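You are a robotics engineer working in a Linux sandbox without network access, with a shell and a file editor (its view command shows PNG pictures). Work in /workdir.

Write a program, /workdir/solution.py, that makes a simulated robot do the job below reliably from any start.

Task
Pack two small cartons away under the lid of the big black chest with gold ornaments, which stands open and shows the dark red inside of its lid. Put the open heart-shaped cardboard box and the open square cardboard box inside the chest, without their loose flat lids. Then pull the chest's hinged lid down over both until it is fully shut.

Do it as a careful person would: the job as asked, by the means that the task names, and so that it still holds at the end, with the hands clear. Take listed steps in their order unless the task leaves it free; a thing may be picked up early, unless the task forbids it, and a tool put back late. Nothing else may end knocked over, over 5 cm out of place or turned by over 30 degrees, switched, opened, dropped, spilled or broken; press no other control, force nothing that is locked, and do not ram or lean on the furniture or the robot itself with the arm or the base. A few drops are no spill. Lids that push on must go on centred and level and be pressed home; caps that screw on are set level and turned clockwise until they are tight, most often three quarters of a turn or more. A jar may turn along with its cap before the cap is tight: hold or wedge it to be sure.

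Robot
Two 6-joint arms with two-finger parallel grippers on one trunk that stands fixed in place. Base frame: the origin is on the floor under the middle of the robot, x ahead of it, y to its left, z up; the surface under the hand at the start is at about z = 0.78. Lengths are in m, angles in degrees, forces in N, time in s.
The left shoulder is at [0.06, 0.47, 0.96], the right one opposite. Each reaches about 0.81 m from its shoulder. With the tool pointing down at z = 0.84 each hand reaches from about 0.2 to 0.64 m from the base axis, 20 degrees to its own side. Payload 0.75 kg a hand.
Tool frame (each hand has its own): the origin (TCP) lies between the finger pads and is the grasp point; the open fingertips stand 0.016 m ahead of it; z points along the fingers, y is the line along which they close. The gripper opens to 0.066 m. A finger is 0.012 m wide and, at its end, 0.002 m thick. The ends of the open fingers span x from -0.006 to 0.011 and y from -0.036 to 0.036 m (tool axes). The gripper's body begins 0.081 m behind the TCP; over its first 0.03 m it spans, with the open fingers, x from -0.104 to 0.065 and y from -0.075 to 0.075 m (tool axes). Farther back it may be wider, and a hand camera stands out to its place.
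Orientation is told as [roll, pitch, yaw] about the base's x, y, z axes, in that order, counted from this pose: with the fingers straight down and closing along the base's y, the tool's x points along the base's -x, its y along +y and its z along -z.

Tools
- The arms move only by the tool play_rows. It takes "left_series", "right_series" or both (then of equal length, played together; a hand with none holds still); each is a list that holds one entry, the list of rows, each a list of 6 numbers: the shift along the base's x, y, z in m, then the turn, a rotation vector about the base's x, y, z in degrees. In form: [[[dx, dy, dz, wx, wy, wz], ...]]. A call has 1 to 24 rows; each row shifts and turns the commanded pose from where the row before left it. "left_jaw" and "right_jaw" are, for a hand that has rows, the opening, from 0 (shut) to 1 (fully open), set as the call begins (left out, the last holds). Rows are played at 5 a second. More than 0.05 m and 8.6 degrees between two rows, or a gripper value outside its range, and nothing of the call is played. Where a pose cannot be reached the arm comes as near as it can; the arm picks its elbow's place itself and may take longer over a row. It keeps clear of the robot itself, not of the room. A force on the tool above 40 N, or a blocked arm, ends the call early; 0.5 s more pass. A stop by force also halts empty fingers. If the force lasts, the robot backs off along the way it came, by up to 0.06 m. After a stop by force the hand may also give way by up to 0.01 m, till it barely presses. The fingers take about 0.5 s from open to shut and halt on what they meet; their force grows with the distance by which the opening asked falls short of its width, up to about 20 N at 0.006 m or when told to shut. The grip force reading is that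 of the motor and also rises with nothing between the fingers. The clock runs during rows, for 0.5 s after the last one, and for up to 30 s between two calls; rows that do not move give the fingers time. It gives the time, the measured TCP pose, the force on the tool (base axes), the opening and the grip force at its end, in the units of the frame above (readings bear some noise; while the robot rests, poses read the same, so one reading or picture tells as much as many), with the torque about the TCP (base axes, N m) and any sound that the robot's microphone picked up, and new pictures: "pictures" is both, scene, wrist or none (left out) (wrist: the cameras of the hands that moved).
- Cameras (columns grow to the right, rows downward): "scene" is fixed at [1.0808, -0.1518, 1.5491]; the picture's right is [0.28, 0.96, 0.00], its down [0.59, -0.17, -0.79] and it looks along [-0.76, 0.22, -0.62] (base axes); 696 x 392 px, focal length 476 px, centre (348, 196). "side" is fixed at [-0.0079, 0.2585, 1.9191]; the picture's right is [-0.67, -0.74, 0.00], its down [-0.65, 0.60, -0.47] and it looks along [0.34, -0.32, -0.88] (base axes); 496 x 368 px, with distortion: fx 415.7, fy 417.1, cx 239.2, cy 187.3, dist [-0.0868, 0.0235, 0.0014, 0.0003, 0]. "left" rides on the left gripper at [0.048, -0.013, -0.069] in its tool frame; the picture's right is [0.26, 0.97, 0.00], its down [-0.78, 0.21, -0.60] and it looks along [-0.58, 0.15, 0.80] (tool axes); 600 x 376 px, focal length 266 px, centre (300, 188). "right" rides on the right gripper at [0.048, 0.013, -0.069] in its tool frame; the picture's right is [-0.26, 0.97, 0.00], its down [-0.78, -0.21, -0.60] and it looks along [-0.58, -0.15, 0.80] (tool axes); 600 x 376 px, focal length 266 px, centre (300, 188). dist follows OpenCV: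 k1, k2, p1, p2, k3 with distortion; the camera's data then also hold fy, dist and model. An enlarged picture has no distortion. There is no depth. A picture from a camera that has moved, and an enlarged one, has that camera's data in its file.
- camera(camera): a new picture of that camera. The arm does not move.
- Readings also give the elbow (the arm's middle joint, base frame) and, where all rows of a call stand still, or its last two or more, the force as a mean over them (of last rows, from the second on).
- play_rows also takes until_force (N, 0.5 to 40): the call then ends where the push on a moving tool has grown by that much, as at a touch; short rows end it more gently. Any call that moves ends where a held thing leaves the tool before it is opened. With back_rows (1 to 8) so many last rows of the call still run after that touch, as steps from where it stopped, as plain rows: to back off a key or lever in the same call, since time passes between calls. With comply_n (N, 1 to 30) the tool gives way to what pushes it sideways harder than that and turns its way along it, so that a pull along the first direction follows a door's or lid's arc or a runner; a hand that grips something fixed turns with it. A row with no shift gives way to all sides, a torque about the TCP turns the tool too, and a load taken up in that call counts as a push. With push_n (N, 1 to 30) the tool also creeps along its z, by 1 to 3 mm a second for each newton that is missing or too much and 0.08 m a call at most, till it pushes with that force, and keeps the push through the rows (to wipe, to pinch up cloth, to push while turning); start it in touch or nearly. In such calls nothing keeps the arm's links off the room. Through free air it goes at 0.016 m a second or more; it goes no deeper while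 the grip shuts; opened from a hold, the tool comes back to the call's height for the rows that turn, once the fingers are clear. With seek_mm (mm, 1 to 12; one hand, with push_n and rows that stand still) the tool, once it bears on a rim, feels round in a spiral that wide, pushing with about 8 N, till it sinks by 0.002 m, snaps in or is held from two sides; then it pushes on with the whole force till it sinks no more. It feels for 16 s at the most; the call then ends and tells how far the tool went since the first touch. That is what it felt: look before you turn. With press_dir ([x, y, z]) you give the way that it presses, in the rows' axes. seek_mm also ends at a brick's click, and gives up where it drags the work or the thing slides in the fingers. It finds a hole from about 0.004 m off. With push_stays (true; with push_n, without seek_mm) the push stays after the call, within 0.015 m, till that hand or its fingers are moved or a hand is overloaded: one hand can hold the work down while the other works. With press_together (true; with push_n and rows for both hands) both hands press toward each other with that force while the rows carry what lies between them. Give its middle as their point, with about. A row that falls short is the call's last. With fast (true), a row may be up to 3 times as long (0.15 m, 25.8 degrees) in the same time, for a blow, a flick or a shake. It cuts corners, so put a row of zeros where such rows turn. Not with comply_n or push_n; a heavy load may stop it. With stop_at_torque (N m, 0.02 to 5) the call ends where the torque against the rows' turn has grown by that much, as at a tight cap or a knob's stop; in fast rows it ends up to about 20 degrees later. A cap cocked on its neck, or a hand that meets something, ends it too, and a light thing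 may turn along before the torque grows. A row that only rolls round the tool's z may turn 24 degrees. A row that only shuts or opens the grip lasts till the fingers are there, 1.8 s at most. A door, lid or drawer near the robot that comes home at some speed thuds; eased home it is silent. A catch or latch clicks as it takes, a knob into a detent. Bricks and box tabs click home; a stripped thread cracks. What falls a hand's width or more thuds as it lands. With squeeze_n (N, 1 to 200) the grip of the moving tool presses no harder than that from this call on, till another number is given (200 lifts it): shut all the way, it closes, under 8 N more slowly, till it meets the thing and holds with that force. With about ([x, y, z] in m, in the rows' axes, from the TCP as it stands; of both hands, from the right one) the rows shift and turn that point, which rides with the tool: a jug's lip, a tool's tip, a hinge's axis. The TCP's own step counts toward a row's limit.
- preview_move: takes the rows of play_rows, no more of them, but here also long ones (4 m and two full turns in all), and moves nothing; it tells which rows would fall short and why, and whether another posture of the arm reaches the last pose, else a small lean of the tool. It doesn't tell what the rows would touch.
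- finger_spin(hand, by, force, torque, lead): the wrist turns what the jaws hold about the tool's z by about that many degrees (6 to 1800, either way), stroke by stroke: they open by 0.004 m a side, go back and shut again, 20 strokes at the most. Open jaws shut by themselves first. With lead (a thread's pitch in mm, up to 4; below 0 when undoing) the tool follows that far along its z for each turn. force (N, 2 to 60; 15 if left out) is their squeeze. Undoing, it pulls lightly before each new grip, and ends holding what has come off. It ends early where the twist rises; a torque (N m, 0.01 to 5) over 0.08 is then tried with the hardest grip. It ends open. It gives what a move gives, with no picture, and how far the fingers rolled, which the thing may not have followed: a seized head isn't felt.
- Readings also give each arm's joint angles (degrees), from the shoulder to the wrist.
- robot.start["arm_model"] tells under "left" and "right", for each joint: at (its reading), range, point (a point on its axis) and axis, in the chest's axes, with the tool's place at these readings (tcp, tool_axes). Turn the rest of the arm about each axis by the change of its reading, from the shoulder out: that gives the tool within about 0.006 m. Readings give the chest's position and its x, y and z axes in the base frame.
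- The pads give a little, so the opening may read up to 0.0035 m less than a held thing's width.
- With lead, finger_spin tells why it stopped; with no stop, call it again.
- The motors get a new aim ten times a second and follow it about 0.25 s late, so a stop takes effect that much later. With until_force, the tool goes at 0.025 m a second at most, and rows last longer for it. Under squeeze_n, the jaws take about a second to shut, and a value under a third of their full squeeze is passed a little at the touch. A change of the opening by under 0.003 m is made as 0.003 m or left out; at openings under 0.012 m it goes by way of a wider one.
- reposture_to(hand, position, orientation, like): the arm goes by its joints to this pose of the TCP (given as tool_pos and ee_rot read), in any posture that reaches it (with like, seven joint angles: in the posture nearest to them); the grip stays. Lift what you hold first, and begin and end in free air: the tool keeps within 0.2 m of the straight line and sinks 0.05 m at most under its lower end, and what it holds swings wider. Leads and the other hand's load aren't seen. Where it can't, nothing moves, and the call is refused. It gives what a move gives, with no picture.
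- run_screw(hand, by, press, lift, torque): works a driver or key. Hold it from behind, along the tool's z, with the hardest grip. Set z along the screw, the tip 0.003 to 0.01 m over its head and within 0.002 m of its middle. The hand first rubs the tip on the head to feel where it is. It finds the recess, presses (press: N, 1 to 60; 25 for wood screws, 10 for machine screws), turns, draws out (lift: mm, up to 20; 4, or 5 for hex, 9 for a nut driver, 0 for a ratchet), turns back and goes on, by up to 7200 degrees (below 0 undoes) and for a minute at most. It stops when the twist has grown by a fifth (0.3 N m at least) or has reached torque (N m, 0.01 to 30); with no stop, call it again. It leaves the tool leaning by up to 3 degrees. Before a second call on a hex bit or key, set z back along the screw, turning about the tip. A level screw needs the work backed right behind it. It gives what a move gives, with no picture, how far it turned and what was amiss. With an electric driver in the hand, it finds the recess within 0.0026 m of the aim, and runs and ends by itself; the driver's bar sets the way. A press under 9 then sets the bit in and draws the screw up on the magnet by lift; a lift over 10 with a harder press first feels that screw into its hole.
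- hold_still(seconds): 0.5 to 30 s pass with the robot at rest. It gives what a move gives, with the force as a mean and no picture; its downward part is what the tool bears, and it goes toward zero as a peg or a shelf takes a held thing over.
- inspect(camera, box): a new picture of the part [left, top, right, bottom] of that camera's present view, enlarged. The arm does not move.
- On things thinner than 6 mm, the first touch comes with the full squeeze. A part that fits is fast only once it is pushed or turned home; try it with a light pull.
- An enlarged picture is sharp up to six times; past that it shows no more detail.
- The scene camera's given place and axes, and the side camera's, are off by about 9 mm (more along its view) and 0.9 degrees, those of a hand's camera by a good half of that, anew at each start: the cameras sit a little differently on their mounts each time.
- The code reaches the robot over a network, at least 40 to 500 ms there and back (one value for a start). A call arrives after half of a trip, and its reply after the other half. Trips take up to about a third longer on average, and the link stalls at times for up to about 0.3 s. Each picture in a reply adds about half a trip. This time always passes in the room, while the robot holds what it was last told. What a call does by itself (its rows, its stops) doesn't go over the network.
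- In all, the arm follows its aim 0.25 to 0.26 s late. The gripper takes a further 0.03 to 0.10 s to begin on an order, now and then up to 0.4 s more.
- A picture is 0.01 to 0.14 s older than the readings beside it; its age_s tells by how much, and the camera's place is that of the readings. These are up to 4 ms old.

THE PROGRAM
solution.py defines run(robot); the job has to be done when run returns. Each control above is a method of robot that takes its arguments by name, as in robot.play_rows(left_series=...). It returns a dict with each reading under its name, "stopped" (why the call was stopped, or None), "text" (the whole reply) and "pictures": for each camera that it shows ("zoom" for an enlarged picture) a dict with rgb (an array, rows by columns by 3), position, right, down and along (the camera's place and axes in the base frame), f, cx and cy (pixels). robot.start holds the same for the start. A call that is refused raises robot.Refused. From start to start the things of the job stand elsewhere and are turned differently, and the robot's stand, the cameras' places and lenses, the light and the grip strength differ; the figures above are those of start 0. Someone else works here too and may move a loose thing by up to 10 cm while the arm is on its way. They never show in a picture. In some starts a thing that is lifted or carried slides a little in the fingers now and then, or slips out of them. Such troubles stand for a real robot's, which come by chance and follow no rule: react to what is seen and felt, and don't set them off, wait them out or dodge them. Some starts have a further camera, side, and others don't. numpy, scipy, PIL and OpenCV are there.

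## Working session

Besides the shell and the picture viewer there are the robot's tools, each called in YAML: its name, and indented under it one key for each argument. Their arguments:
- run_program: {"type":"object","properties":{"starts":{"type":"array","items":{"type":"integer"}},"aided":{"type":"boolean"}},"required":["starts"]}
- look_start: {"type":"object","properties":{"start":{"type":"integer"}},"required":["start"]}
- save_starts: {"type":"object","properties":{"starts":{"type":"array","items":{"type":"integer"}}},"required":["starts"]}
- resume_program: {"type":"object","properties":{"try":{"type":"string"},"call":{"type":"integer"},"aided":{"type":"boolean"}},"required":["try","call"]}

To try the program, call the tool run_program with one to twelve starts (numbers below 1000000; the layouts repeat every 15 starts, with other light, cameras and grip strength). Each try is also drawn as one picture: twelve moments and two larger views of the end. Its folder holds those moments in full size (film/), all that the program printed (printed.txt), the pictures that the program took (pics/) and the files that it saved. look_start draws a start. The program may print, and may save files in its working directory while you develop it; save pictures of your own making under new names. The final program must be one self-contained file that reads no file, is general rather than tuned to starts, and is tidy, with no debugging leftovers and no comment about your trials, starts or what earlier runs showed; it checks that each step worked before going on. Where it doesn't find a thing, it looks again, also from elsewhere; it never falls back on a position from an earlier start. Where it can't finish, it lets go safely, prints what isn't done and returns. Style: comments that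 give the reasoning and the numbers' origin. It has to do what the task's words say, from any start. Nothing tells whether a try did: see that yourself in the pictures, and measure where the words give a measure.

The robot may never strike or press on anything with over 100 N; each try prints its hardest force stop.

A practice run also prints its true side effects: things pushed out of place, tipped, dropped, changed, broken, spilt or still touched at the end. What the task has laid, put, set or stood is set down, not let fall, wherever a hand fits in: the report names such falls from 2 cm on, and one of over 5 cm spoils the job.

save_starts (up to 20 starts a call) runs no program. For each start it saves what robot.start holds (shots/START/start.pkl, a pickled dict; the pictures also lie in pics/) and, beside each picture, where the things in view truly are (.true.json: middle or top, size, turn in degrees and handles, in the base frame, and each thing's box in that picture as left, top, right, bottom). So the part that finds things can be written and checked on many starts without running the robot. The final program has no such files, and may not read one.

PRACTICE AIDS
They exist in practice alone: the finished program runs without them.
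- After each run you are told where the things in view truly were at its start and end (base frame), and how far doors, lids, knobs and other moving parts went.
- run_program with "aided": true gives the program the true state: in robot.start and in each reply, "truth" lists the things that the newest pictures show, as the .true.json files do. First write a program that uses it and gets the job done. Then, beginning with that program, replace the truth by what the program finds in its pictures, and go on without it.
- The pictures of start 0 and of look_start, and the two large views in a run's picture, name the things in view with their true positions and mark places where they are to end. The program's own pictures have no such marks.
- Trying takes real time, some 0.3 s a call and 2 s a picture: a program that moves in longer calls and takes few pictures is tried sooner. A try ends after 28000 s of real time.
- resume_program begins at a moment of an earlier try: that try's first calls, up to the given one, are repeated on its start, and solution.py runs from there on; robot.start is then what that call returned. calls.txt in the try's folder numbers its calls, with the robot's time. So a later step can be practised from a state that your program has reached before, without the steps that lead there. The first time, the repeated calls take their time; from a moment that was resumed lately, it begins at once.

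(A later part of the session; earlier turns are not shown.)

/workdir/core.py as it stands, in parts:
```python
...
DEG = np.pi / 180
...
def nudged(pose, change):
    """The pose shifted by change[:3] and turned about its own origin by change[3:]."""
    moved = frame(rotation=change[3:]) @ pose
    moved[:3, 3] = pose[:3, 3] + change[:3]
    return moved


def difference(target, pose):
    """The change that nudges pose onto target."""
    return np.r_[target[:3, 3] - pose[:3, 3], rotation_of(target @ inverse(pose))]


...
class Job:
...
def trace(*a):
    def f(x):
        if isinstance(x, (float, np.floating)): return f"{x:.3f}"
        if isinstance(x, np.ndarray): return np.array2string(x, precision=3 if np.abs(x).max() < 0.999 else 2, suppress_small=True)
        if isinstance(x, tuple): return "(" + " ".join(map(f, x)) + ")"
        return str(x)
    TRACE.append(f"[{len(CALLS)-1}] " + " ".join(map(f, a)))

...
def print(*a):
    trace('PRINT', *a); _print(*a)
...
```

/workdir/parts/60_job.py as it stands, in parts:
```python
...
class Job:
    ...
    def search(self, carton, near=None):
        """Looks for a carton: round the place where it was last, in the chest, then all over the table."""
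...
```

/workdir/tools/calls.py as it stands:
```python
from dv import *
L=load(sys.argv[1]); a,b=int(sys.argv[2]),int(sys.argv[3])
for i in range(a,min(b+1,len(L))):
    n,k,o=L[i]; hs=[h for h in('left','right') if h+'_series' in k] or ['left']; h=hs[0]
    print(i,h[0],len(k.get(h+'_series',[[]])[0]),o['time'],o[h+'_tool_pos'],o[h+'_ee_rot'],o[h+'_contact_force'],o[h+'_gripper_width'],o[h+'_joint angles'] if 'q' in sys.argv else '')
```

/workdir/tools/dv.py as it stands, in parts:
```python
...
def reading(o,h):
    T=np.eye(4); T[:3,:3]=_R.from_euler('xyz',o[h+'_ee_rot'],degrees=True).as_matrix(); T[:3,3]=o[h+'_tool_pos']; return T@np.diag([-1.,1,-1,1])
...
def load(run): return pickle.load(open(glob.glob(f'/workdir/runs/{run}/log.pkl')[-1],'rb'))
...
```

```bash
cd /workdir && cat > tools/tr.py <<'E'
"""tr.py RUN [from to] [pattern]: the trace without its routine lines"""
import sys,re,glob
a,b=(int(sys.argv[2]),int(sys.argv[3])) if len(sys.argv)>3 else (0,9999)
pat=sys.argv[4] if len(sys.argv)>4 else (sys.argv[2] if len(sys.argv)==3 else None)
for l in open(glob.glob(f'/workdir/runs/*{sys.argv[1]}/trace.txt')[-1]):
    m=re.match(r'\[(\d+)\] (.*)',l)
    if not m or not a<=int(m[1])<=b: continue
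    t=m[2]
    if pat:
        if re.search(pat,t): print(re.sub(r' +',' ',l.rstrip())[:150])
        continue
    if t.startswith('  carton'): continue
    if t.startswith('load'):
        v=[float(x) for x in re.findall(r'-?\d+\.\d*',t)]
        if max(map(abs,v[:6]))<1 and v[6]>0.62: continue
    print(re.sub(r' +',' ',l.rstrip())[:150])
E
python tools/tr.py 015_start57 4 45; python tools/calls.py 015_start57 22 45 q
```

```text
[4] track chest 0.802 0.810 [ 0.47 1.47 -1.44 -2.06 1.03 -1.65] [0.477 0.051] [ -0.32 100.17]
[4] plan left 0.006 [-0.025 -0.009 0.02 ] 12.000
[4] travel left [0.439 0.318 0.91 ] 10 0.087 0.030
[8] shift [-1.97 3.11 0. ] -2.577 0.010
[11] shift [ 0.155 -0.354 0. ] -0.245 0.010
[14] shift [-0.801 0.09 0. ] -0.268 0.010
[16] at grip [ 0.258 0.108 -0.659] [0.172 0.102 0.143]
[20] load [-0.538 0.459 -0.433] [ 0.4 -0.22 -1.87] 0.787 0.481 0.001
[24] load [-1.01 -0.04 4.74] [ 0.04 -1.33 0.12] 0.735 0.481 0.001
[24] placing 0.008 [-0.033 0.048 0.006] 165.000
[24] travel left [0.47 0.101 0.945] 9 0.034 0.030
[25] track chest 0.762 0.405 [ 3.01 2.14 -2.01 -2.41 0.98 -0.86] [0.477 0.05 ] [ -0.51 100.17]
[28] track chest 0.747 0.367 [ 3.59 2.22 -1.94 -2.47 1.21 -0.76] [0.477 0.05 ] [ -0.52 100.17]
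[37] at floor [-0.64 -1.01 -0.55] [-0.446 -0.397 -0.08 ]
[40] PRINT Trying again: the left hand does not follow.
[41] PRINT Trying again: the left hand does not follow.
[42] PRINT Trying again: the left hand does not follow.
[43] PRINT Trying again: the left hand does not follow.
[44] PRINT Trying again: the left hand does not follow.
[45] PRINT Trying again: the left hand does not follow.
[45] PRINT Not done: the heart-shaped box could not be packed.
22 l 9 58.2 [0.4396, 0.3166, 0.9338] [2.5, 12.4, -23.7] [-1.6, 0.4, -10.0] 0.0011 [23.3, 21.6, 0.0, 85.6, -2.6, 85.3, -0.2]
23 l 3 59.7 [0.4363, 0.3181, 0.9417] [2.5, 12.8, -23.6] [-1.3, 0.5, -9.1] 0.0011 [23.3, 20.7, 0.0, 85.4, -2.6, 86.7, -0.3]
24 l 1 60.8 [0.4364, 0.3179, 0.9424] [2.5, 12.7, -23.6] [-1.1, -0.8, -7.7] 0.0011 [23.3, 20.7, 0.0, 85.3, -2.6, 86.8, -0.3]
25 l 10 64.2 [0.4658, 0.103, 0.9442] [3.3, 8.3, -65.6] [-20.0, 20.2, -4.5] 0.0011 [44.4, 51.8, 0.0, 30.0, -6.3, 104.7, -22.7]
26 l 3 66.0 [0.4668, 0.1011, 0.931] [4.0, 9.5, -66.6] [-23.0, 24.6, -5.7] 0.0011 [44.8, 53.3, 0.0, 29.7, -7.5, 104.2, -23.6]
27 l 3 67.5 [0.4677, 0.0988, 0.924] [4.4, 9.5, -67.0] [6.8, -5.9, 5.8] 0.0011 [45.1, 53.9, 0.0, 30.1, -7.8, 103.2, -23.7]
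28 l 1 68.6 [0.4677, 0.0987, 0.9236] [4.4, 9.5, -67.0] [5.8, -5.4, 5.7] 0.0011 [45.1, 53.9, 0.0, 30.1, -7.8, 103.1, -23.7]
29 l 3 70.5 [0.4668, 0.0987, 0.9118] [4.3, 10.5, -67.1] [-10.0, 11.6, 0.5] 0.0011 [45.2, 54.5, 0.0, 31.2, -8.1, 102.3, -23.5]
30 l 5 72.3 [0.4669, 0.0985, 0.8884] [3.9, 11.3, -67.4] [2.8, -2.9, 5.7] 0.0011 [45.3, 55.7, 0.0, 33.5, -8.0, 99.8, -23.4]
31 l 5 74.2 [0.4647, 0.0995, 0.8565] [2.6, 13.6, -67.6] [-25.2, 23.3, -2.1] 0.0011 [45.2, 59.4, 0.0, 32.8, -7.7, 99.5, -23.2]
32 l 2 75.4 [0.4658, 0.0992, 0.8526] [2.7, 13.7, -67.3] [-24.5, 22.9, -0.8] 0.0011 [45.2, 60.1, 0.0, 32.1, -7.7, 99.5, -23.0]
33 l 1 76.5 [0.466, 0.0992, 0.8527] [2.7, 13.7, -67.3] [-22.0, 21.7, -0.8] 0.0011 [45.2, 60.2, 0.0, 32.0, -7.7, 99.5, -23.0]
34 l 4 78.5 [0.4671, 0.0982, 0.8364] [2.9, 13.3, -67.2] [6.0, -7.2, 4.8] 0.0011 [45.2, 60.6, 0.0, 34.2, -7.7, 96.5, -22.5]
35 l 3 79.9 [0.4659, 0.1006, 0.8259] [2.6, 14.7, -66.9] [-17.0, 17.5, 1.5] 0.0011 [45.2, 62.3, 0.0, 33.0, -7.9, 97.4, -22.3]
36 l 1 81.0 [0.4659, 0.1006, 0.8258] [2.6, 14.7, -66.9] [-16.5, 15.2, 2.1] 0.0011 [45.2, 62.4, 0.0, 32.9, -7.9, 97.4, -22.3]
37 l 3 82.8 [0.4668, 0.0999, 0.8133] [2.5, 15.0, -67.0] [-9.8, 10.2, 6.1] 0.0011 [45.2, 63.8, 0.0, 32.4, -7.9, 96.8, -22.3]
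38 l 5 84.7 [0.4667, 0.099, 0.8113] [2.6, 15.0, -67.0] [-22.9, 24.1, 0.9] 0.0131 [45.2, 64.3, 0.0, 31.8, -8.0, 96.8, -22.2]
39 l 4 86.4 [0.4636, 0.1021, 0.81] [2.3, 15.7, -67.0] [28.0, -26.7, -5.0] 0.0131 [45.2, 63.5, 0.0, 33.8, -7.9, 96.4, -22.0]
40 l 8 89.3 [0.465, 0.1005, 0.8463] [3.1, 14.0, -66.6] [12.7, -12.9, -5.6] 0.0131 [45.2, 59.9, 0.0, 33.7, -8.0, 98.3, -22.1]
41 l 5 91.2 [0.4652, 0.1004, 0.8472] [3.1, 13.9, -66.6] [10.9, -12.2, -4.7] 0.0131 [45.3, 59.8, 0.0, 33.7, -8.0, 98.3, -22.1]
42 l 5 93.0 [0.4653, 0.1, 0.8479] [3.1, 13.9, -66.6] [11.4, -10.2, -4.5] 0.0131 [45.3, 59.8, 0.0, 33.7, -8.0, 98.3, -22.1]
43 l 5 94.9 [0.4653, 0.1, 0.8486] [3.1, 13.8, -66.6] [11.5, -10.9, -4.9] 0.0131 [45.3, 59.7, 0.0, 33.7, -8.0, 98.3, -22.1]
44 l 5 96.8 [0.4651, 0.0998, 0.8492] [3.2, 13.7, -66.6] [11.3, -10.4, -4.8] 0.0131 [45.3, 59.6, 0.0, 33.7, -8.0, 98.3, -22.1]
45 l 5 98.6 [0.4653, 0.0995, 0.8499] [3.2, 13.7, -66.6] [11.0, -10.6, -3.7] 0.0131 [45.3, 59.6, 0.0, 33.7, -8.0, 98.3, -22.1]
```

```bash
cd /workdir && python tools/tr.py 015_start49 38 130; python tools/tr.py 015_start49 "lid out|HEARD"; python tools/tr.py 015_start50 "lid out|HEARD|plan|placing";python tools/tr.py 015_start45 "lid out|HEARD"
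```

```text
[44] track chest 0.845 0.165 [ 3.03 -0.55 0.07 0.06 0.52 2.57] [ 0.474 -0.049] [ 1.41 100.4 ]
[47] PRINT The heart-shaped box stands in the chest.
[47] plan right 0.009 [0. 0.035 0.028] 0.000
[47] travel left [0.28 0.45 1.12] 17 0.073 0.030
[48] travel right [ 0.37 -0.13 1.11] 12 0.184 0.030
[49] track chest 0.777 0.810 [ 0.05 -0.18 0.77 2.28 -0.32 -2.96] [ 0.473 -0.048] [ 1.5 100.45]
[49] plan right 0.009 [0. 0.035 0.028] 0.000
[49] travel right [ 0.441 -0.301 0.918] 9 0.088 0.030
[53] shift [-4.62 -1.71 0. ] 0.684 0.011
[56] shift [-0.269 0.134 0. ] -0.043 0.011
[59] shift [-0.4 -0.362 0. ] -0.111 0.011
[61] at grip [ 0.051 -0.088 0.113] [-0.086 -0.012 -0.025]
[65] load [-0.16 -0. -1.03] [ 0.194 -0.242 0.513] 0.929 0.417 0.001
[69] load [-0.28 -0.14 7.05] [0.12 1.03 0.08] 0.922 0.417 0.001
[69] placing 0.010 [ 0.027 -0.036 0.006] 75.000
[69] travel right [ 0.466 -0.076 0.954] 12 0.034 0.030
[70] track chest 0.802 0.291 [-0.42 1.55 0.46 2.5 -0.31 -3.52] [ 0.472 -0.049] [ 1.23 100.48]
[75] track chest 0.834 0.291 [ 0.33 1.95 1.61 2.48 -0.38 -3.48] [ 0.472 -0.049] [ 1.22 100.48]
[76] STOPPED stopped in row 3 (right hand): the force on the tool passed its limit at 40 N (the readings are from after the stop); the commanded pose 
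[76] PRINT Trying again: a move was stopped (stopped in row 3 (right hand): the force on the tool passed its limit at 40 N (the readings are from afte
[78] travel right [ 0.435 -0.302 0.953] 11 0.034 0.030
[86] load [-0.21 0.04 4.58] [ 0.347 0.152 -0.103] 0.923 0.417 0.001
[87] at floor [-0.91 -0.31 -1.04] [-0.136 0.008 -0.013]
[96] travel right [ 0.4 -0.36 1.08] 5 0.143 0.030
[97] track chest 0.781 0.177 [ 0.59 0.19 2.44 1.7 -0.91 -4.5 ] [ 0.472 -0.05 ] [ -0.03 100.48]
[97] plan right 0.009 [0. 0.035 0.028] 0.000
[97] travel right [ 0.37 -0.13 1.11] 8 0.167 0.030
[98] track chest 0.780 0.823 [-0.82 0.14 1.35 2.25 -0.4 -3.22] [ 0.472 -0.049] [ 0.96 100.6 ]
[98] plan right 0.009 [0. 0.035 0.028] 0.000
[98] travel right [ 0.438 -0.303 0.918] 10 0.088 0.030
[102] shift [-2.97 -0.72 0. ] 0.914 0.011
[105] shift [ 0.107 -0.067 0. ] 0.058 0.011
[108] shift [0.007 0.18 0. ] -0.125 0.011
[110] at grip [0.765 0.59 0.612] [-0.133 0.165 -0.142]
[114] load [-1.05 -0.01 -1.22] [ 0.162 -0.031 0.501] 0.927 0.417 0.001
[118] placing 0.008 [ 0.027 -0.036 0.006] 60.000
[118] travel right [ 0.469 -0.069 0.947] 9 0.028 0.027
[119] load [0.16 0.11 4.56] [-0.46 2.18 0.01] 0.767 0.417 0.001
[119] track chest 0.765 0.304 [-0.85 1.36 1.4 2.7 -0.13 -3.7 ] [ 0.472 -0.049] [ 0.79 100.61]
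[122] track chest 0.778 0.316 [-0.85 1.68 1.19 2.57 -0.27 -3.79] [ 0.472 -0.05 ] [ 0.8 100.62]
[168] lid out 0.012 5.391 13.782 0.066
[169] lid out 0.006 -5.691 13.782 0.066
[170] lid out 0.000 -7.291 13.782 0.066
[171] lid out -0.008 0.609 13.782 0.066
[172] HEARD heard: thud stops so far: 1, the hardest at 40 N
[2] plan left 0.007 [ 0.023 -0.012 0.021] 0.000
[4] plan left 0.007 [ 0.023 -0.012 0.021] 0.000
[24] placing 0.006 [0.027 0.048 0.006] -150.000
[47] plan right -0.001 [-0.035 -0.003 0.027] 12.000
[49] plan right -0.001 [-0.035 -0.003 0.027] 12.000
[70] placing -0.001 [ 0.003 -0.036 0.01 ] 0.000
[122] lid out 0.012 3.541 10.083 0.066
[123] lid out 0.006 -5.041 10.083 0.066
[124] lid out 0.000 -0.941 10.083 0.066
[125] lid out -0.008 0.859 10.083 0.066
[126] HEARD heard: thud
[142] lid out 0.012 7.395 17.791 0.066
[143] lid out 0.006 -13.295 17.791 0.066
[144] lid out 0.000 0.805 17.791 0.066
[145] lid out -0.008 0.205 17.791 0.066
[146] HEARD heard: thud
```

```bash
cd /workdir && cat > tools/calls.py <<'E'
from dv import *
import core; from core import nudged,difference,DEG
L=load(sys.argv[1]); a,b=int(sys.argv[2]),int(sys.argv[3]); cmd={h:reading(L[0][2],h) for h in('left','right')}
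for i in range(1,min(b+1,len(L))):
    n,k,o=L[i]; hs=[h for h in('left','right') if h+'_series' in k]
    for h in hs:
        before=cmd[h]
        for r in k[h+'_series'][0]: cmd[h]=nudged(cmd[h],np.r_[r[:3],np.array(r[3:])*DEG])
        if o['stopped']: cmd[h]=reading(o,h)
    if i>=a:
        d=difference(cmd[h],reading(o,h)); f=lambda x,p=0:' '.join(f'{v:.{p}f}' for v in x)
        print(i,h[0],len(k[h+'_series'][0]),'p',f(np.array(o[h+'_tool_pos'])*1000,1),'| ask',f((cmd[h]-before)[:3,3]*1000),'| lag',f(d[:3]*1000),'/',f(d[3:]/DEG,1),'| F',f(o[h+'_contact_force']),'| w',o[h+'_gripper_width'],('| q '+f(o[h+'_joint angles'])) if 'q' in sys.argv else '')
E
python tools/calls.py 015_start57 29 41 q; python tools/calls.py 015_start49 70 77 q; python -c "
import sys; sys.path.insert(0,'tools')
from dv import *
print(load('015_start49')[76][2]['text'][:900])"; python tools/calls.py 015_start45 136 146; python tools/calls.py 015_start49 163 172; python tools/calls.py 015_start50 117 126
```

```text
29 l 3 p 466.8 98.7 911.8 | ask -0 0 -13 | lag 3 -3 -0 / 0.3 -1.3 -0.3 | F -10 12 0 | w 0.0011 | q 45 54 0 31 -8 102 -24
30 l 5 p 466.9 98.5 888.4 | ask 0 0 -26 | lag 3 -3 -3 / 0.5 -0.9 -0.0 | F 3 -3 6 | w 0.0011 | q 45 56 0 34 -8 100 -23
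31 l 5 p 464.7 99.5 856.5 | ask -0 0 -28 | lag 5 -4 1 / 0.2 -1.5 0.1 | F -25 23 -2 | w 0.0011 | q 45 59 0 33 -8 100 -23
32 l 2 p 465.8 99.2 852.6 | ask 2 -1 -4 | lag 5 -4 1 / 0.1 -1.8 0.1 | F -24 23 -1 | w 0.0011 | q 45 60 0 32 -8 100 -23
33 l 1 p 466.0 99.2 852.7 | ask 0 0 0 | lag 5 -4 1 / 0.1 -1.8 0.1 | F -22 22 -1 | w 0.0011 | q 45 60 0 32 -8 100 -23
34 l 4 p 467.1 98.2 836.4 | ask 0 -0 -18 | lag 4 -3 -1 / 0.8 -1.2 0.2 | F 6 -7 5 | w 0.0011 | q 45 61 0 34 -8 96 -22
35 l 3 p 465.9 100.6 825.9 | ask -1 1 -10 | lag 4 -5 0 / 0.6 -1.3 0.0 | F -17 18 2 | w 0.0011 | q 45 62 0 33 -8 97 -22
36 l 1 p 465.9 100.6 825.8 | ask 0 0 0 | lag 4 -5 0 / 0.6 -1.3 0.0 | F -16 15 2 | w 0.0011 | q 45 62 0 33 -8 97 -22
37 l 3 p 466.8 99.9 813.3 | ask 0 -2 -13 | lag 4 -6 -0 / 0.1 -1.7 -0.1 | F -10 10 6 | w 0.0011 | q 45 64 0 32 -8 97 -22
38 l 5 p 466.7 99.0 811.3 | ask 0 0 0 | lag 4 -5 2 / 0.1 -1.6 -0.0 | F -23 24 1 | w 0.0131 | q 45 64 0 32 -8 97 -22
39 l 4 p 463.6 102.1 810.0 | ask 0 0 22 | lag 7 -8 25 / -1.3 -3.0 -0.1 | F 28 -27 -5 | w 0.0131 | q 45 64 0 34 -8 96 -22
40 l 8 p 465.0 100.5 846.3 | ask 3 -3 53 | lag 9 -9 42 / -2.7 -4.4 -0.3 | F 13 -13 -6 | w 0.0131 | q 45 60 0 34 -8 98 -22
41 l 5 p 465.2 100.4 847.2 | ask 0 0 0 | lag 8 -9 41 / -2.6 -4.4 -0.3 | F 11 -12 -5 | w 0.0131 | q 45 60 0 34 -8 98 -22
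70 r 14 p 464.3 -79.0 951.8 | ask 25 223 -8 | lag 2 3 1 / 0.1 -1.7 0.4 | F -26 -24 -8 | w 0.001 | q 44 52 0 28 1 102 -36
71 r 3 p 465.7 -78.7 926.1 | ask 2 1 -15 | lag 3 3 11 / 0.6 -2.1 0.1 | F 20 19 6 | w 0.001 | q 44 51 0 34 -0 96 -36
72 r 2 p 466.4 -78.8 921.0 | ask 1 1 2 | lag 3 4 19 / 1.0 -3.0 -0.1 | F 25 24 5 | w 0.001 | q 44 51 0 35 -1 95 -36
73 r 2 p 466.3 -78.5 921.4 | ask 0 1 8 | lag 3 5 26 / 1.7 -3.6 0.3 | F -2 -2 -9 | w 0.001 | q 44 51 0 35 -1 96 -36
74 r 2 p 467.2 -77.6 927.2 | ask 0 1 7 | lag 3 5 27 / 2.1 -3.6 0.2 | F 8 9 -5 | w 0.001 | q 44 51 0 35 -1 95 -36
75 r 1 p 467.0 -77.3 927.8 | ask 0 0 0 | lag 3 4 27 / 2.0 -3.5 0.2 | F 9 9 -4 | w 0.001 | q 44 50 0 35 -1 95 -36
76 r 3 p 467.2 -77.4 926.3 | ask -3 -4 -28 | lag 0 0 0 / -0.0 0.0 0.0 | F -20 -19 -8 | w 0.001 | q 44 50 0 36 -1 94 -36
77 r 4 p 467.8 -76.8 949.6 | ask 0 0 17 | lag -1 -1 -6 / -0.4 0.5 0.1 | F -26 -25 -9 | w 0.001 | q 44 51 0 30 -1 99 -36
time: 168.0
left_tool_pos: [0.276, 0.4505, 1.1172]
left_ee_rot: [0.0, -1.2, -2.6]
left_contact_force: [1.6, -0.6, 0.9]
left_ft_torque: [0.01, 0.22, 0.03]
left_gripper_width: 0.0659
left_finger_force: 0.1
left_joint angles: [5.2, -26.5, 0.0, 104.6, 0.0, 100.8, 2.5]
left_elbow: [-0.02, 0.4772, 1.2549]
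right_tool_pos: [0.4672, -0.0774, 0.9263]
right_ee_rot: [-0.7, 1.2, 80.4]
right_contact_force: [-20.4, -18.7, -7.7]
right_ft_torque: [0.17, -0.2, -0.02]
right_gripper_width: 0.001
right_finger_force: 29.7
right_joint angles: [44.4, 50.1, 0.0, 36.3, -1.4, 94.2, -36.1]
right_elbow: [0.2521, -0.2819, 1.107]
right joints allow a turn about the tool's z of: [210.0, -130.0]
chest position: [0.0002, 0.0001, 0.9603]
chest axes: [[1.0, 0.0, 0.0], [0.0, 1.0, 0.0], [0.0, 0.0, 1.0]]
stops so far: 1, the hardest at 40 N
stopped in row 3 (right hand): the force on the tool passed its limit at 40 N (the rea
136 r 12 p 406.2 -134.8 984.3 | ask -18 -1 -19 | lag 2 -1 13 / 0.7 -2.4 0.9 | F 11 5 -5 | w 0.0659 
137 r 1 p 406.0 -134.8 984.2 | ask 0 0 0 | lag 2 -1 13 / 0.7 -2.3 0.8 | F 11 4 -5 | w 0.0659 
138 r 11 p 390.4 -135.7 964.0 | ask -15 -0 -21 | lag 3 0 13 / 0.5 -2.2 1.0 | F 15 5 -7 | w 0.0659 
139 r 9 p 377.1 -135.8 939.9 | ask -12 1 -24 | lag 4 1 13 / 0.6 -2.0 0.7 | F 15 4 -8 | w 0.0659 
140 r 1 p 377.1 -135.8 939.9 | ask 0 0 0 | lag 4 1 13 / 0.6 -1.9 0.7 | F 14 5 -8 | w 0.0659 
141 r 6 p 372.4 -136.0 930.2 | ask -5 -0 -15 | lag 3 1 7 / 0.2 -1.7 0.7 | F 8 2 -4 | w 0.0659 
142 r 9 p 369.4 -135.7 924.6 | ask -3 0 -13 | lag 3 1 -0 / -0.3 -0.5 0.3 | F 5 -2 3 | w 0.0659 
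143 r 6 p 366.7 -140.8 918.7 | ask -1 -6 7 | lag 5 -0 13 / 0.5 -1.7 0.4 | F 10 6 -11 | w 0.0659 
144 r 9 p 369.0 -147.8 932.8 | ask 2 -7 13 | lag 5 -0 12 / 0.4 -2.1 0.3 | F 11 6 -10 | w 0.0659 
145 r 5 p 369.8 -153.2 932.2 | ask -0 -6 -1 | lag 4 -1 12 / 0.4 -2.2 0.5 | F 10 6 -9 | w 0.0659 
146 r 6 p 370.0 -161.8 936.5 | ask -1 -9 -0 | lag 3 -1 7 / 0.2 -1.8 0.8 | F 12 7 -7 | w 0.0659 
163 r 1 p 453.1 -129.9 984.6 | ask 0 0 0 | lag -4 -5 9 / 2.9 -2.3 0.8 | F 18 6 -6 | w 0.0659 
164 r 11 p 436.9 -132.8 964.2 | ask -15 -2 -22 | lag -2 -4 8 / 2.5 -2.1 0.8 | F 20 6 -8 | w 0.0659 
165 r 9 p 424.9 -133.4 939.8 | ask -12 1 -25 | lag -2 -2 8 / 2.8 -1.8 1.2 | F 16 5 -7 | w 0.0659 
166 r 1 p 424.7 -133.4 939.9 | ask 0 0 0 | lag -2 -2 8 / 2.8 -1.6 1.1 | F 14 4 -8 | w 0.0659 
167 r 6 p 419.5 -133.4 930.4 | ask -6 2 -15 | lag -2 -0 2 / 2.2 -1.1 1.5 | F 13 3 -4 | w 0.0659 
168 r 8 p 416.5 -132.2 922.7 | ask -3 2 -13 | lag -2 0 -3 / 1.9 -0.4 1.9 | F 10 1 -0 | w 0.0659 
169 r 5 p 413.7 -134.4 922.4 | ask -0 -6 5 | lag 0 -3 2 / 2.0 -0.9 1.4 | F 2 2 -5 | w 0.0659 
170 r 7 p 416.0 -143.7 920.8 | ask 3 -9 6 | lag 1 -3 10 / 2.4 -1.9 1.3 | F 13 7 -11 | w 0.0659 
171 r 6 p 416.9 -148.8 928.7 | ask 0 -6 7 | lag 0 -4 9 / 2.3 -2.0 1.3 | F 15 8 -11 | w 0.0659 
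172 r 6 p 418.1 -158.9 931.9 | ask -0 -9 -1 | lag -2 -3 5 / 1.9 -1.4 1.4 | F 16 7 -8 | w 0.0656 
117 l 1 p 420.0 194.6 1000.2 | ask 0 0 0 | lag 1 -6 13 / -0.3 -2.6 -1.0 | F 13 -2 -7 | w 0.066 
118 l 10 p 405.2 190.4 980.0 | ask -15 -4 -21 | lag 1 -6 12 / -0.3 -2.5 -0.9 | F 15 -2 -7 | w 0.066 
119 l 9 p 392.7 191.2 956.0 | ask -13 -0 -24 | lag 0 -7 12 / -0.2 -2.1 -0.6 | F 15 -0 -9 | w 0.066 
120 l 1 p 392.6 191.2 956.0 | ask 0 0 0 | lag 0 -7 12 / -0.2 -2.1 -0.6 | F 14 -2 -8 | w 0.066 
121 l 6 p 387.3 190.0 941.5 | ask -5 -2 -17 | lag 1 -8 10 / -0.2 -2.0 -0.9 | F 13 0 -9 | w 0.066 
122 l 9 p 385.0 189.3 935.6 | ask -3 -1 -9 | lag 1 -9 6 / -0.1 -1.6 -1.0 | F 9 3 -5 | w 0.066 
123 l 5 p 383.3 190.3 934.1 | ask -0 5 4 | lag 2 -5 11 / -0.1 -1.4 -0.7 | F 12 -4 -10 | w 0.066 
124 l 7 p 384.3 199.8 938.2 | ask 1 10 5 | lag 2 -4 12 / -0.5 -2.1 -0.7 | F 10 -5 -10 | w 0.066 
125 l 5 p 384.8 205.5 940.0 | ask -0 7 1 | lag 1 -3 11 / -0.3 -2.4 -0.7 | F 13 -6 -10 | w 0.066 
126 l 6 p 384.7 216.0 941.3 | ask -1 9 -1 | lag 0 -4 9 / 0.0 -1.9 -0.9 | F 12 -5 -8 | w 0.066 
```

```bash
cd /workdir && cat > tools/fstat.py <<'E'
from dv import *
import os
for run in sorted(os.listdir('/workdir/runs')):
    if run<sys.argv[1] or not os.path.exists(f'/workdir/runs/{run}/log.pkl'): continue
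    L=load(run); s=run
    for h in('left','right'):
        D=np.array([(np.linalg.norm(o[h+'_contact_force']),o[h+'_joint angles'][3]) for n,k,o in L[1:] if h+'_series' in k and k[h+'_series']])
        if len(D): s+=f' | {h[0]} Fmax {D[:,0].max():.0f} at {D[D[:,0].argmax(),1]:.0f}, min elbow {D[:,1].min():.0f}, tau {np.percentile((D[:,0]*np.sin(np.radians(D[:,1]/2))*.3)[D[:,1]<62],90) if (D[:,1]<62).any() else 0:.1f}'
    print(s,sum(bool(o['stopped']) for n,k,o in L[1:]))
E
python tools/fstat.py 011; cat tools/tplan.py
```

```text
012_start33 | l Fmax 34 at 38, min elbow 38, tau 3.4 | r Fmax 19 at 79, min elbow 79, tau 0.0 0
013_start33 | l Fmax 32 at 41, min elbow 39, tau 3.1 | r Fmax 35 at 35, min elbow 31, tau 3.6 0
014_start30 | l Fmax 31 at 34, min elbow 34, tau 2.9 | r Fmax 19 at 78, min elbow 78, tau 0.0 1
014_start34 | l Fmax 38 at 37, min elbow 36, tau 3.5 | r Fmax 37 at 34, min elbow 30, tau 3.9 0
014_start35 | l Fmax 39 at 129, min elbow 51, tau 3.4 | r Fmax 37 at 32, min elbow 23, tau 3.0 0
014_start42 | l Fmax 32 at 39, min elbow 35, tau 3.7 | r Fmax 38 at 37, min elbow 35, tau 3.6 0
015_start45 | l Fmax 36 at 36, min elbow 32, tau 3.0 | r Fmax 31 at 48, min elbow 43, tau 3.4 0
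015_start49 | l Fmax 39 at 37, min elbow 35, tau 3.5 | r Fmax 37 at 30, min elbow 25, tau 3.7 1
015_start50 | l Fmax 22 at 80, min elbow 68, tau 0.0 | r Fmax 38 at 32, min elbow 26, tau 3.0 0
015_start57 | l Fmax 39 at 34, min elbow 30, tau 2.9 | r Fmax 17 at 79, min elbow 79, tau 0.0 0
from dv import *
import core; from core import *
class R: pass
for n in (0,2,3,4,5,9,10,12):
    r=R(); r.start=pickle.load(open(f'/workdir/shots/{n}/start.pkl','rb')); T=layout(n); J=Job(r); t=time.time()
    J.chest.place[:]=*T['black chest']['centre'][:2],0; J.chest.found=True; line=f"{n} chest {J.chest.place[:2]}"
    for c,nm in zip(J.cartons,('heart box','square box')):
        y=T[nm]['yaw']*DEG; p=np.array(T[nm]['centre'][:2])+(0.0054*np.array([-np.sin(y),np.cos(y)]) if nm[0]=='h' else 0); c.place[:]=*p,y; c.found=True
    for c in J.cartons:
        try: m,a,g=J.plan(c)
        except Mishap as e: line+=' FAIL'; continue
        m2,S=J.placing(a,c,inverse(g)); S=J.chest.pose@S; P=S@g; lean=np.arctan2(g[2,0],-g[2,2])/DEG
        line+=f" | {a.name[0]} m{m*1000:.1f} pick{J.pick_merit(a,c,g)*1000:.1f} put{m2*1000:.1f} lean{lean:.0f} roll{a.wrist_angles(c.pose@g)[1]/DEG:.0f}>{a.wrist_angles(P)[1]/DEG:.0f} at{np.round(apply(inverse(J.chest.pose),S[:3,3])*1000)} z{(g[2,3]-c.height)*1000:.0f}"
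        c.place[:]=*S[:2,3],yaw_of(S); c.z=TABLE_Z+CHEST_FLOOR
    print(line,[round(float(np.linalg.norm(a.wrist_offset(J.lid_grip(a,LID_OPEN,.03,0,.012)))),3) for a in J.arms],round(time.time()-t,1))
```

```bash
cd /workdir && ls && wc -l parts/* && cat parts/10_models.py parts/40_arm.py
```

```text
__pycache__
build.py
core.py
core0.py
devlib.py
out
parts
pics
runs
shots
solution.py
start0
tools
vis.py
  180 parts/10_models.py
  105 parts/20_shapes.py
  126 parts/30_vision.py
   47 parts/35_find.py
  182 parts/40_arm.py
   62 parts/40_arm0.py
  146 parts/50_belief.py
  421 parts/60_job.py
   80 parts/70_lid.py
   33 parts/90_dev.py
 1382 total
import itertools
from collections import namedtuple

import cv2
import numpy as np
from scipy.spatial.transform import Rotation

DEG = np.pi / 180

# ---------------------------------------------------------------------------
# Sizes, in metres. They were measured by fitting wire frames to pictures and
# are good to about a millimetre. Only shapes are known here, no places.
# ---------------------------------------------------------------------------

TABLE_Z = 0.78                    # from the robot's description

# The chest's frame lies in the middle of its footprint, x toward the hinge.
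CHEST_TOP = 0.100
CHEST_FLOOR = 0.006
OPENING = (0.090, 0.095)          # half sizes in x and y
RED_LIP = (0.0974, 0.1022)        # outer edge of the red lip round the opening
GOLD_RIM = (0.106, 0.111)         # outer edge of the gold rim round the lip
OUTER_WALL = (0.0987, 0.1035)
RIM_UNDERSIDE = 0.0924
LINING_BOTTOM = 0.088             # the red lining reaches down to here
WALL_FRAME = (0.0103, 0.0785)     # a gold line on each wall: its margin, and the height of its top

# The lid's frame lies on the hinge: -x runs to its free edge, z out of its top.
HINGE = (0.098, 0.0, 0.100)
LID_LENGTH = 0.195
LID_HALF_WIDTH = 0.1015
# The red plate, the block on it and that block's cap: half sizes, and the height of each one's top.
LID_LAYERS = (((LID_LENGTH / 2, LID_HALF_WIDTH), 0.0047), ((0.0770, 0.0745), 0.0366), ((0.0812, 0.0796), 0.0427))
CAP_PANEL = (0.0740, 0.0724)      # the black panel inside the cap's gold border
LID_HEIGHT = 0.048                # with the ornament in the middle of the cap
LID_OPEN = 100 * DEG

# Right half of the heart's outline from its tip to its notch, about the middle
# of the smallest circle that holds it.
HEART_HALF = np.array([
    (0, -39.3), (9.6, -28.8), (19.6, -17.8), (28.0, -7.3), (33.2, 0.2), (35.8, 7.0), (35.9, 14.0),
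    (33.3, 20.0), (29.1, 24.6), (23.5, 27.4), (17.0, 28.1), (10.4, 26.5), (4.8, 21.9), (0, 15.6)]) / 1000
WALL = 0.0025                     # of both cartons, and their floors too

# The hand, in the tool frame.
FULL_OPENING = 0.066
TIP_Z = 0.0146                    # how far the fingertips stand ahead of the TCP
# Cross sections of a finger: z, least and greatest x, and how far its pad and
# its back lie outside the pad's tip.
FINGER = np.array([
    (TIP_Z, -0.0023, 0.0080, 0.0, 0.0),
    (-0.015, -0.0121, 0.0140, 0.0025, 0.0129),
    (-0.035, -0.0190, 0.0190, 0.004, 0.026),
    (-0.052, -0.0270, 0.0270, 0.004, 0.030),
    (-0.073, -0.0270, 0.0270, 0.004, 0.030)])
# Blocks that enclose the rest of it, as opposite corners: the fingers' rail,
# the camera, the housing opposite the camera, and the wrist.
HAND_BLOCKS = [
    ((-0.022, -0.076, -0.105), (0.022, 0.076, -0.079)),
    ((0.041, -0.024, -0.096), (0.065, 0.024, -0.073)),
    ((-0.115, -0.022, -0.137), (-0.050, 0.022, -0.095)),
    ((-0.042, -0.042, -0.200), (0.042, 0.042, -0.085))]
WRIST_TO_TCP = 0.200              # from the arm model, like the two links below
UPPER_ARM, FOREARM = 0.3058, 0.300
# Stretched out the links span 0.606 m. Up to 0.595 m the elbow stays bent by
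# 22 degrees, so that the hand can still follow a straight line.
REACH = 0.595


# ---------------------------------------------------------------------------
# Geometry. A pose is a 4 x 4 matrix.
# ---------------------------------------------------------------------------

def frame(position=(0, 0, 0), rotation=(0, 0, 0)):
    """The pose at this position, turned by this rotation vector."""
    pose = np.eye(4)
    pose[:3, :3] = Rotation.from_rotvec(rotation).as_matrix()
    pose[:3, 3] = position
    return pose


def upright(x, y, yaw, z=TABLE_Z):
    return frame((x, y, z), (0, 0, yaw))


def raised(pose, height):
    return frame((0, 0, height)) @ pose


def apply(pose, points):
    return np.asarray(points) @ pose[:3, :3].T + pose[:3, 3]


def inverse(pose):
    return np.linalg.inv(pose)


def rotation_of(pose):
    return Rotation.from_matrix(pose[:3, :3]).as_rotvec()


def yaw_of(pose):
    return np.arctan2(pose[1, 0], pose[0, 0])


def wrapped(angle):
    return (angle + np.pi) % (2 * np.pi) - np.pi


def nudged(pose, change):
    """The pose shifted by change[:3] and turned about its own origin by change[3:]."""
    moved = frame(rotation=change[3:]) @ pose
    moved[:3, 3] = pose[:3, 3] + change[:3]
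    return moved


def difference(target, pose):
    """The change that nudges pose onto target."""
    return np.r_[target[:3, 3] - pose[:3, 3], rotation_of(target @ inverse(pose))]


FINGERS_DOWN = np.diag([-1.0, 1.0, -1.0, 1.0])


def tool_pose(x, y, z, lean_x=0.0, lean_y=0.0, yaw=0.0):
    """The tool pointing down, first turned by yaw and then leant about a level axis."""
    return frame((x, y, z), (lean_x, lean_y, 0)) @ frame(rotation=(0, 0, yaw)) @ FINGERS_DOWN


def lid_frame(chest, angle):
    return chest @ frame(HINGE, (0, angle, 0))


def rectangle(half, z):
    return np.array([(-half[0], -half[1], z), (-half[0], half[1], z),
                     (half[0], half[1], z), (half[0], -half[1], z)])


def block_surface(low, high, step=0.011):
    """Points that cover the faces of a block."""
    axes = [np.linspace(a, b, int(np.ceil((b - a) / step)) + 1) for a, b in zip(low, high)]
    points = np.array(list(itertools.product(*axes)))
    return points[np.isclose(points, low).any(1) | np.isclose(points, high).any(1)]


def finger_points(opening, depths):
    """The corners of one finger's cross sections at these values of z."""
    z, x0, x1, pad, back = (np.interp(-np.asarray(depths), -FINGER[:, 0], c) for c in FINGER.T)
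    return np.concatenate([np.c_[x, opening / 2 + y, z] for x in (x0, x1) for y in (pad, back)])


HAND_BODY = np.concatenate([block_surface(low, high, 0.016) for low, high in HAND_BLOCKS])


def hand_points(opening):
    finger = finger_points(opening, np.linspace(TIP_Z, FINGER[-1, 0], 12))
    return np.concatenate([finger, finger * (1, -1, 1), HAND_BODY])


def chest_blocks(chest, lid_angle):
    """The chest as blocks (pose, one corner, the opposite corner): four walls and the lid."""
    (ox, oy), (gx, gy) = OPENING, GOLD_RIM
    walls = [((-gx, -gy), (-ox, gy)), ((ox, -gy), (gx, gy)),
             ((-gx, -gy), (gx, -oy)), ((-gx, oy), (gx, gy))]
    blocks = [(chest, (*low, 0), (*high, CHEST_TOP)) for low, high in walls]
    return blocks + [(lid_frame(chest, lid_angle), (-LID_LENGTH, -LID_HALF_WIDTH, 0),
                      (0, LID_HALF_WIDTH, LID_HEIGHT))]


def clearance(points, blocks):
    """The least distance from the points to the blocks, below zero where they overlap."""
    least = np.inf
    for pose, low, high in blocks:
        local = (points - pose[:3, 3]) @ pose[:3, :3]
        beyond = np.maximum(local - high, low - local)
        outside = np.sqrt((np.maximum(beyond, 0) ** 2).sum(-1))
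        least = min(least, (outside + np.minimum(beyond.max(-1), 0)).min())
    return least


# ---------------------------------------------------------------------------
# The arms
# ---------------------------------------------------------------------------

class Mishap(Exception):
    """A step has not worked out."""


class Arm:
    """One arm. Poses given to it are true ones: it allows for the error of its readings."""

    def __init__(self, robot, name, side, error):
        self.robot, self.name, self.side = robot, name, side
        self.error = error          # kept up to date by Belief
        start = robot.start
        self.shoulder = np.array(start["chest position"]) + start["arm_model"][name]["point"][1]
        self.take(start)
        self.command = self.reading
        self.jaw = None
        self.load = None            # a carton in the fingers
        picture = start["pictures"][name]
        camera = frame(picture["position"])
        axes = np.array([picture[axis] for axis in ("right", "down", "along")]).T
        camera[:3, :3] = Rotation.from_matrix(axes).as_matrix()
        self.stated_mount = self.mount = inverse(self.reading) @ camera

    def take(self, reply):
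        """Notes the readings in a reply, and the picture if it has one."""
        pose = frame(reply[self.name + "_tool_pos"])
        pose[:3, :3] = Rotation.from_euler("xyz", reply[self.name + "_ee_rot"], degrees=True).as_matrix()
        self.reading = pose @ FINGERS_DOWN
        self.opening = reply[self.name + "_gripper_width"]
        picture = reply.get("pictures", {}).get(self.name)
        self.view = None if picture is None else View(picture, self.reading, self.opening)

    @property
    def pose(self):
        return nudged(self.reading, self.error)

    @property
    def camera(self):
        return self.pose @ self.mount

    def calibrate(self, views):
        """Finds where the camera truly sits from where it shows the open fingers.

        It is off by some 4 mm and 0.3 degrees in each axis, up to 40 pixels at the fingertips.
        """
        def project(view, change):
            return view.pixels(nudged(self.stated_mount, change), finger_edges(view.opening))

        change, _, support = align(views, project, np.diag([0.005] * 3 + [0.3 * DEG] * 3) ** 2, 60)
        if np.nanmean(support) > 0.55:
            self.mount = nudged(self.stated_mount, change)
        return np.nanmean(support) > 0.55

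    # What the joints allow

    def wrist_offset(self, pose):
        return pose[:3, 3] - WRIST_TO_TCP * pose[:3, 2] - self.shoulder

    def heading(self, point):
        return np.arctan2(point[1] - self.shoulder[1], point[0] - self.shoulder[0])

    def wrist_angles(self, pose):
        """How far the wrist is bent and the hand is rolled, with the elbow up."""
        out, along = self.wrist_offset(pose), pose[:3, 2]
        span = np.linalg.norm(out)
        cosine = (span ** 2 + FOREARM ** 2 - UPPER_ARM ** 2) / (2 * span * FOREARM)
        droop = np.arccos(np.clip(cosine, -1, 1)) - np.arcsin(out[2] / span)
        forearm = np.r_[out[:2] / np.linalg.norm(out[:2]) * np.cos(droop), -np.sin(droop)]
        axis = np.cross(forearm, along)
        return np.arccos(forearm @ along), np.arctan2(np.cross(axis, pose[:3, 1]) @ along, axis @ pose[:3, 1])

    def reaches(self, pose):
        """The wrist bends to 126 degrees and rolls to 175, and spins about when it is straight."""
        if not 0.22 < np.linalg.norm(self.wrist_offset(pose)) <= REACH:
            return False
        bend, roll = self.wrist_angles(pose)
        return 12 * DEG < bend < 122 * DEG and abs(roll) < 155 * DEG

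    def eased(self, pose):
        """The pose, leant outward as far as it takes to bring the wrist within reach."""
        out = self.wrist_offset(pose)
        axis = np.array([out[1], -out[0], 0]) / np.linalg.norm(out[:2])
        for _ in range(30):
            if np.linalg.norm(self.wrist_offset(pose)) <= REACH:
                break
            pose = nudged(pose, np.r_[0, 0, 0, axis * DEG])
        return pose

    def route(self, start, end, step=0.03):
        """Poses from start to end, a row apart. The hand rolls the way that its joint allows."""
        def numbers(pose):
            axis = np.cross((0, 0, -1), pose[:3, 2])
            lean = axis * np.arccos(np.clip(-pose[2, 2], -1, 1)) / max(np.linalg.norm(axis), 1e-9)
            yaw = yaw_of(frame(rotation=-lean) @ pose @ FINGERS_DOWN)
            heading = self.heading(self.shoulder + self.wrist_offset(pose))
            return np.r_[pose[:3, 3], lean[:2], heading + wrapped(yaw - heading)]

        first = numbers(start)
        way = numbers(end) - first
        turn = np.linalg.norm(way[3:5]) + abs(way[5])
        rows = int(max(np.linalg.norm(way[:3]) / step, turn / (step * 200 * DEG))) + 1
        return [tool_pose(*(first + way * (k + 1) / rows)) for k in range(rows)]

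    # Moving

    def rows_through(self, commands, step):
        """The rows that take the commanded pose through these ones."""
        rows = []
        for command in commands:
            for pose in self.route(self.command, command, step):
                change = difference(pose, self.command)
                rows.append([float(value) for value in np.r_[change[:3], change[3:] / DEG]])
                self.command = pose
        return rows

    def rows_to(self, poses):
        return self.rows_through([nudged(pose, -self.error) for pose in poses], 0.032)

    def move(self, poses, jaw=None, look=False):
        """Goes through these poses. Joint friction leaves the hand up to 2 cm off."""
        play({self: self.rows_to(poses)}, jaw, look)

    def shift_to(self, pose, step=0.008):
        """Asks for the way from where the hand truly is, which carries the friction's share along."""
        command = nudged(self.command, difference(pose, self.pose))
        # Friction and weight account for 3 cm at most; more means that the hand is held up.
        if np.linalg.norm(command[:3, 3] - nudged(pose, -self.error)[:3, 3]) > 0.04:
            raise Mishap(f"the {self.name} hand does not follow")
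        play({self: self.rows_through([command], step)})

    def glide(self, pose, tolerance=0.002, stage=0.025):
        """Goes straight and exactly to a pose, in stages that each make up for the last one's miss.

        The last stage is a short one, so that an overshoot is small where it matters.
        """
        start = self.pose
        way = difference(pose, start)
        length = np.linalg.norm(way[:3])
        for left in np.arange(0.008, length - 0.008, stage)[::-1]:
            self.shift_to(self.eased(nudged(start, way * (1 - left / length))))
        for _ in range(4):
            self.shift_to(pose)
            if np.linalg.norm(self.pose[:3, 3] - pose[:3, 3]) < tolerance:
                break

    def set_jaw(self, jaw):
        """The fingers take up to a second with their delay, which the still rows give them."""
        play({self: [STILL] * 4}, jaw)

    def look(self):
        """The hand camera's view from where the arm rests."""
        if self.view is None:
            play({self: []}, look=True)
        self.view.hide_fingers(self.mount)
        return self.view


STILL = [0.0] * 6


def play(rows, jaw=None, look=False):
    """Plays rows for one arm or both, 24 to a call; a stop raises a Mishap."""
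    # The arms follow 0.25 s late and a picture is up to 0.14 s old: a still row lets them catch up.
    count = max(len(r) for r in rows.values()) + 1
    for first in range(0, count, 24):
        call = {"pictures": "wrist"} if look and first + 24 >= count else {}
        for arm, series in rows.items():
            call[arm.name + "_series"] = [(series + [STILL] * count)[first:min(first + 24, count)]]
            if jaw is not None:
                call[arm.name + "_jaw"] = arm.jaw = jaw
        reply = arm.robot.play_rows(**call)
        for arm in rows:
            arm.take(reply)
            if reply["stopped"]:
                arm.command = arm.reading
        if reply["stopped"]:
            raise Mishap(f"a move was stopped ({reply['stopped']})")
```

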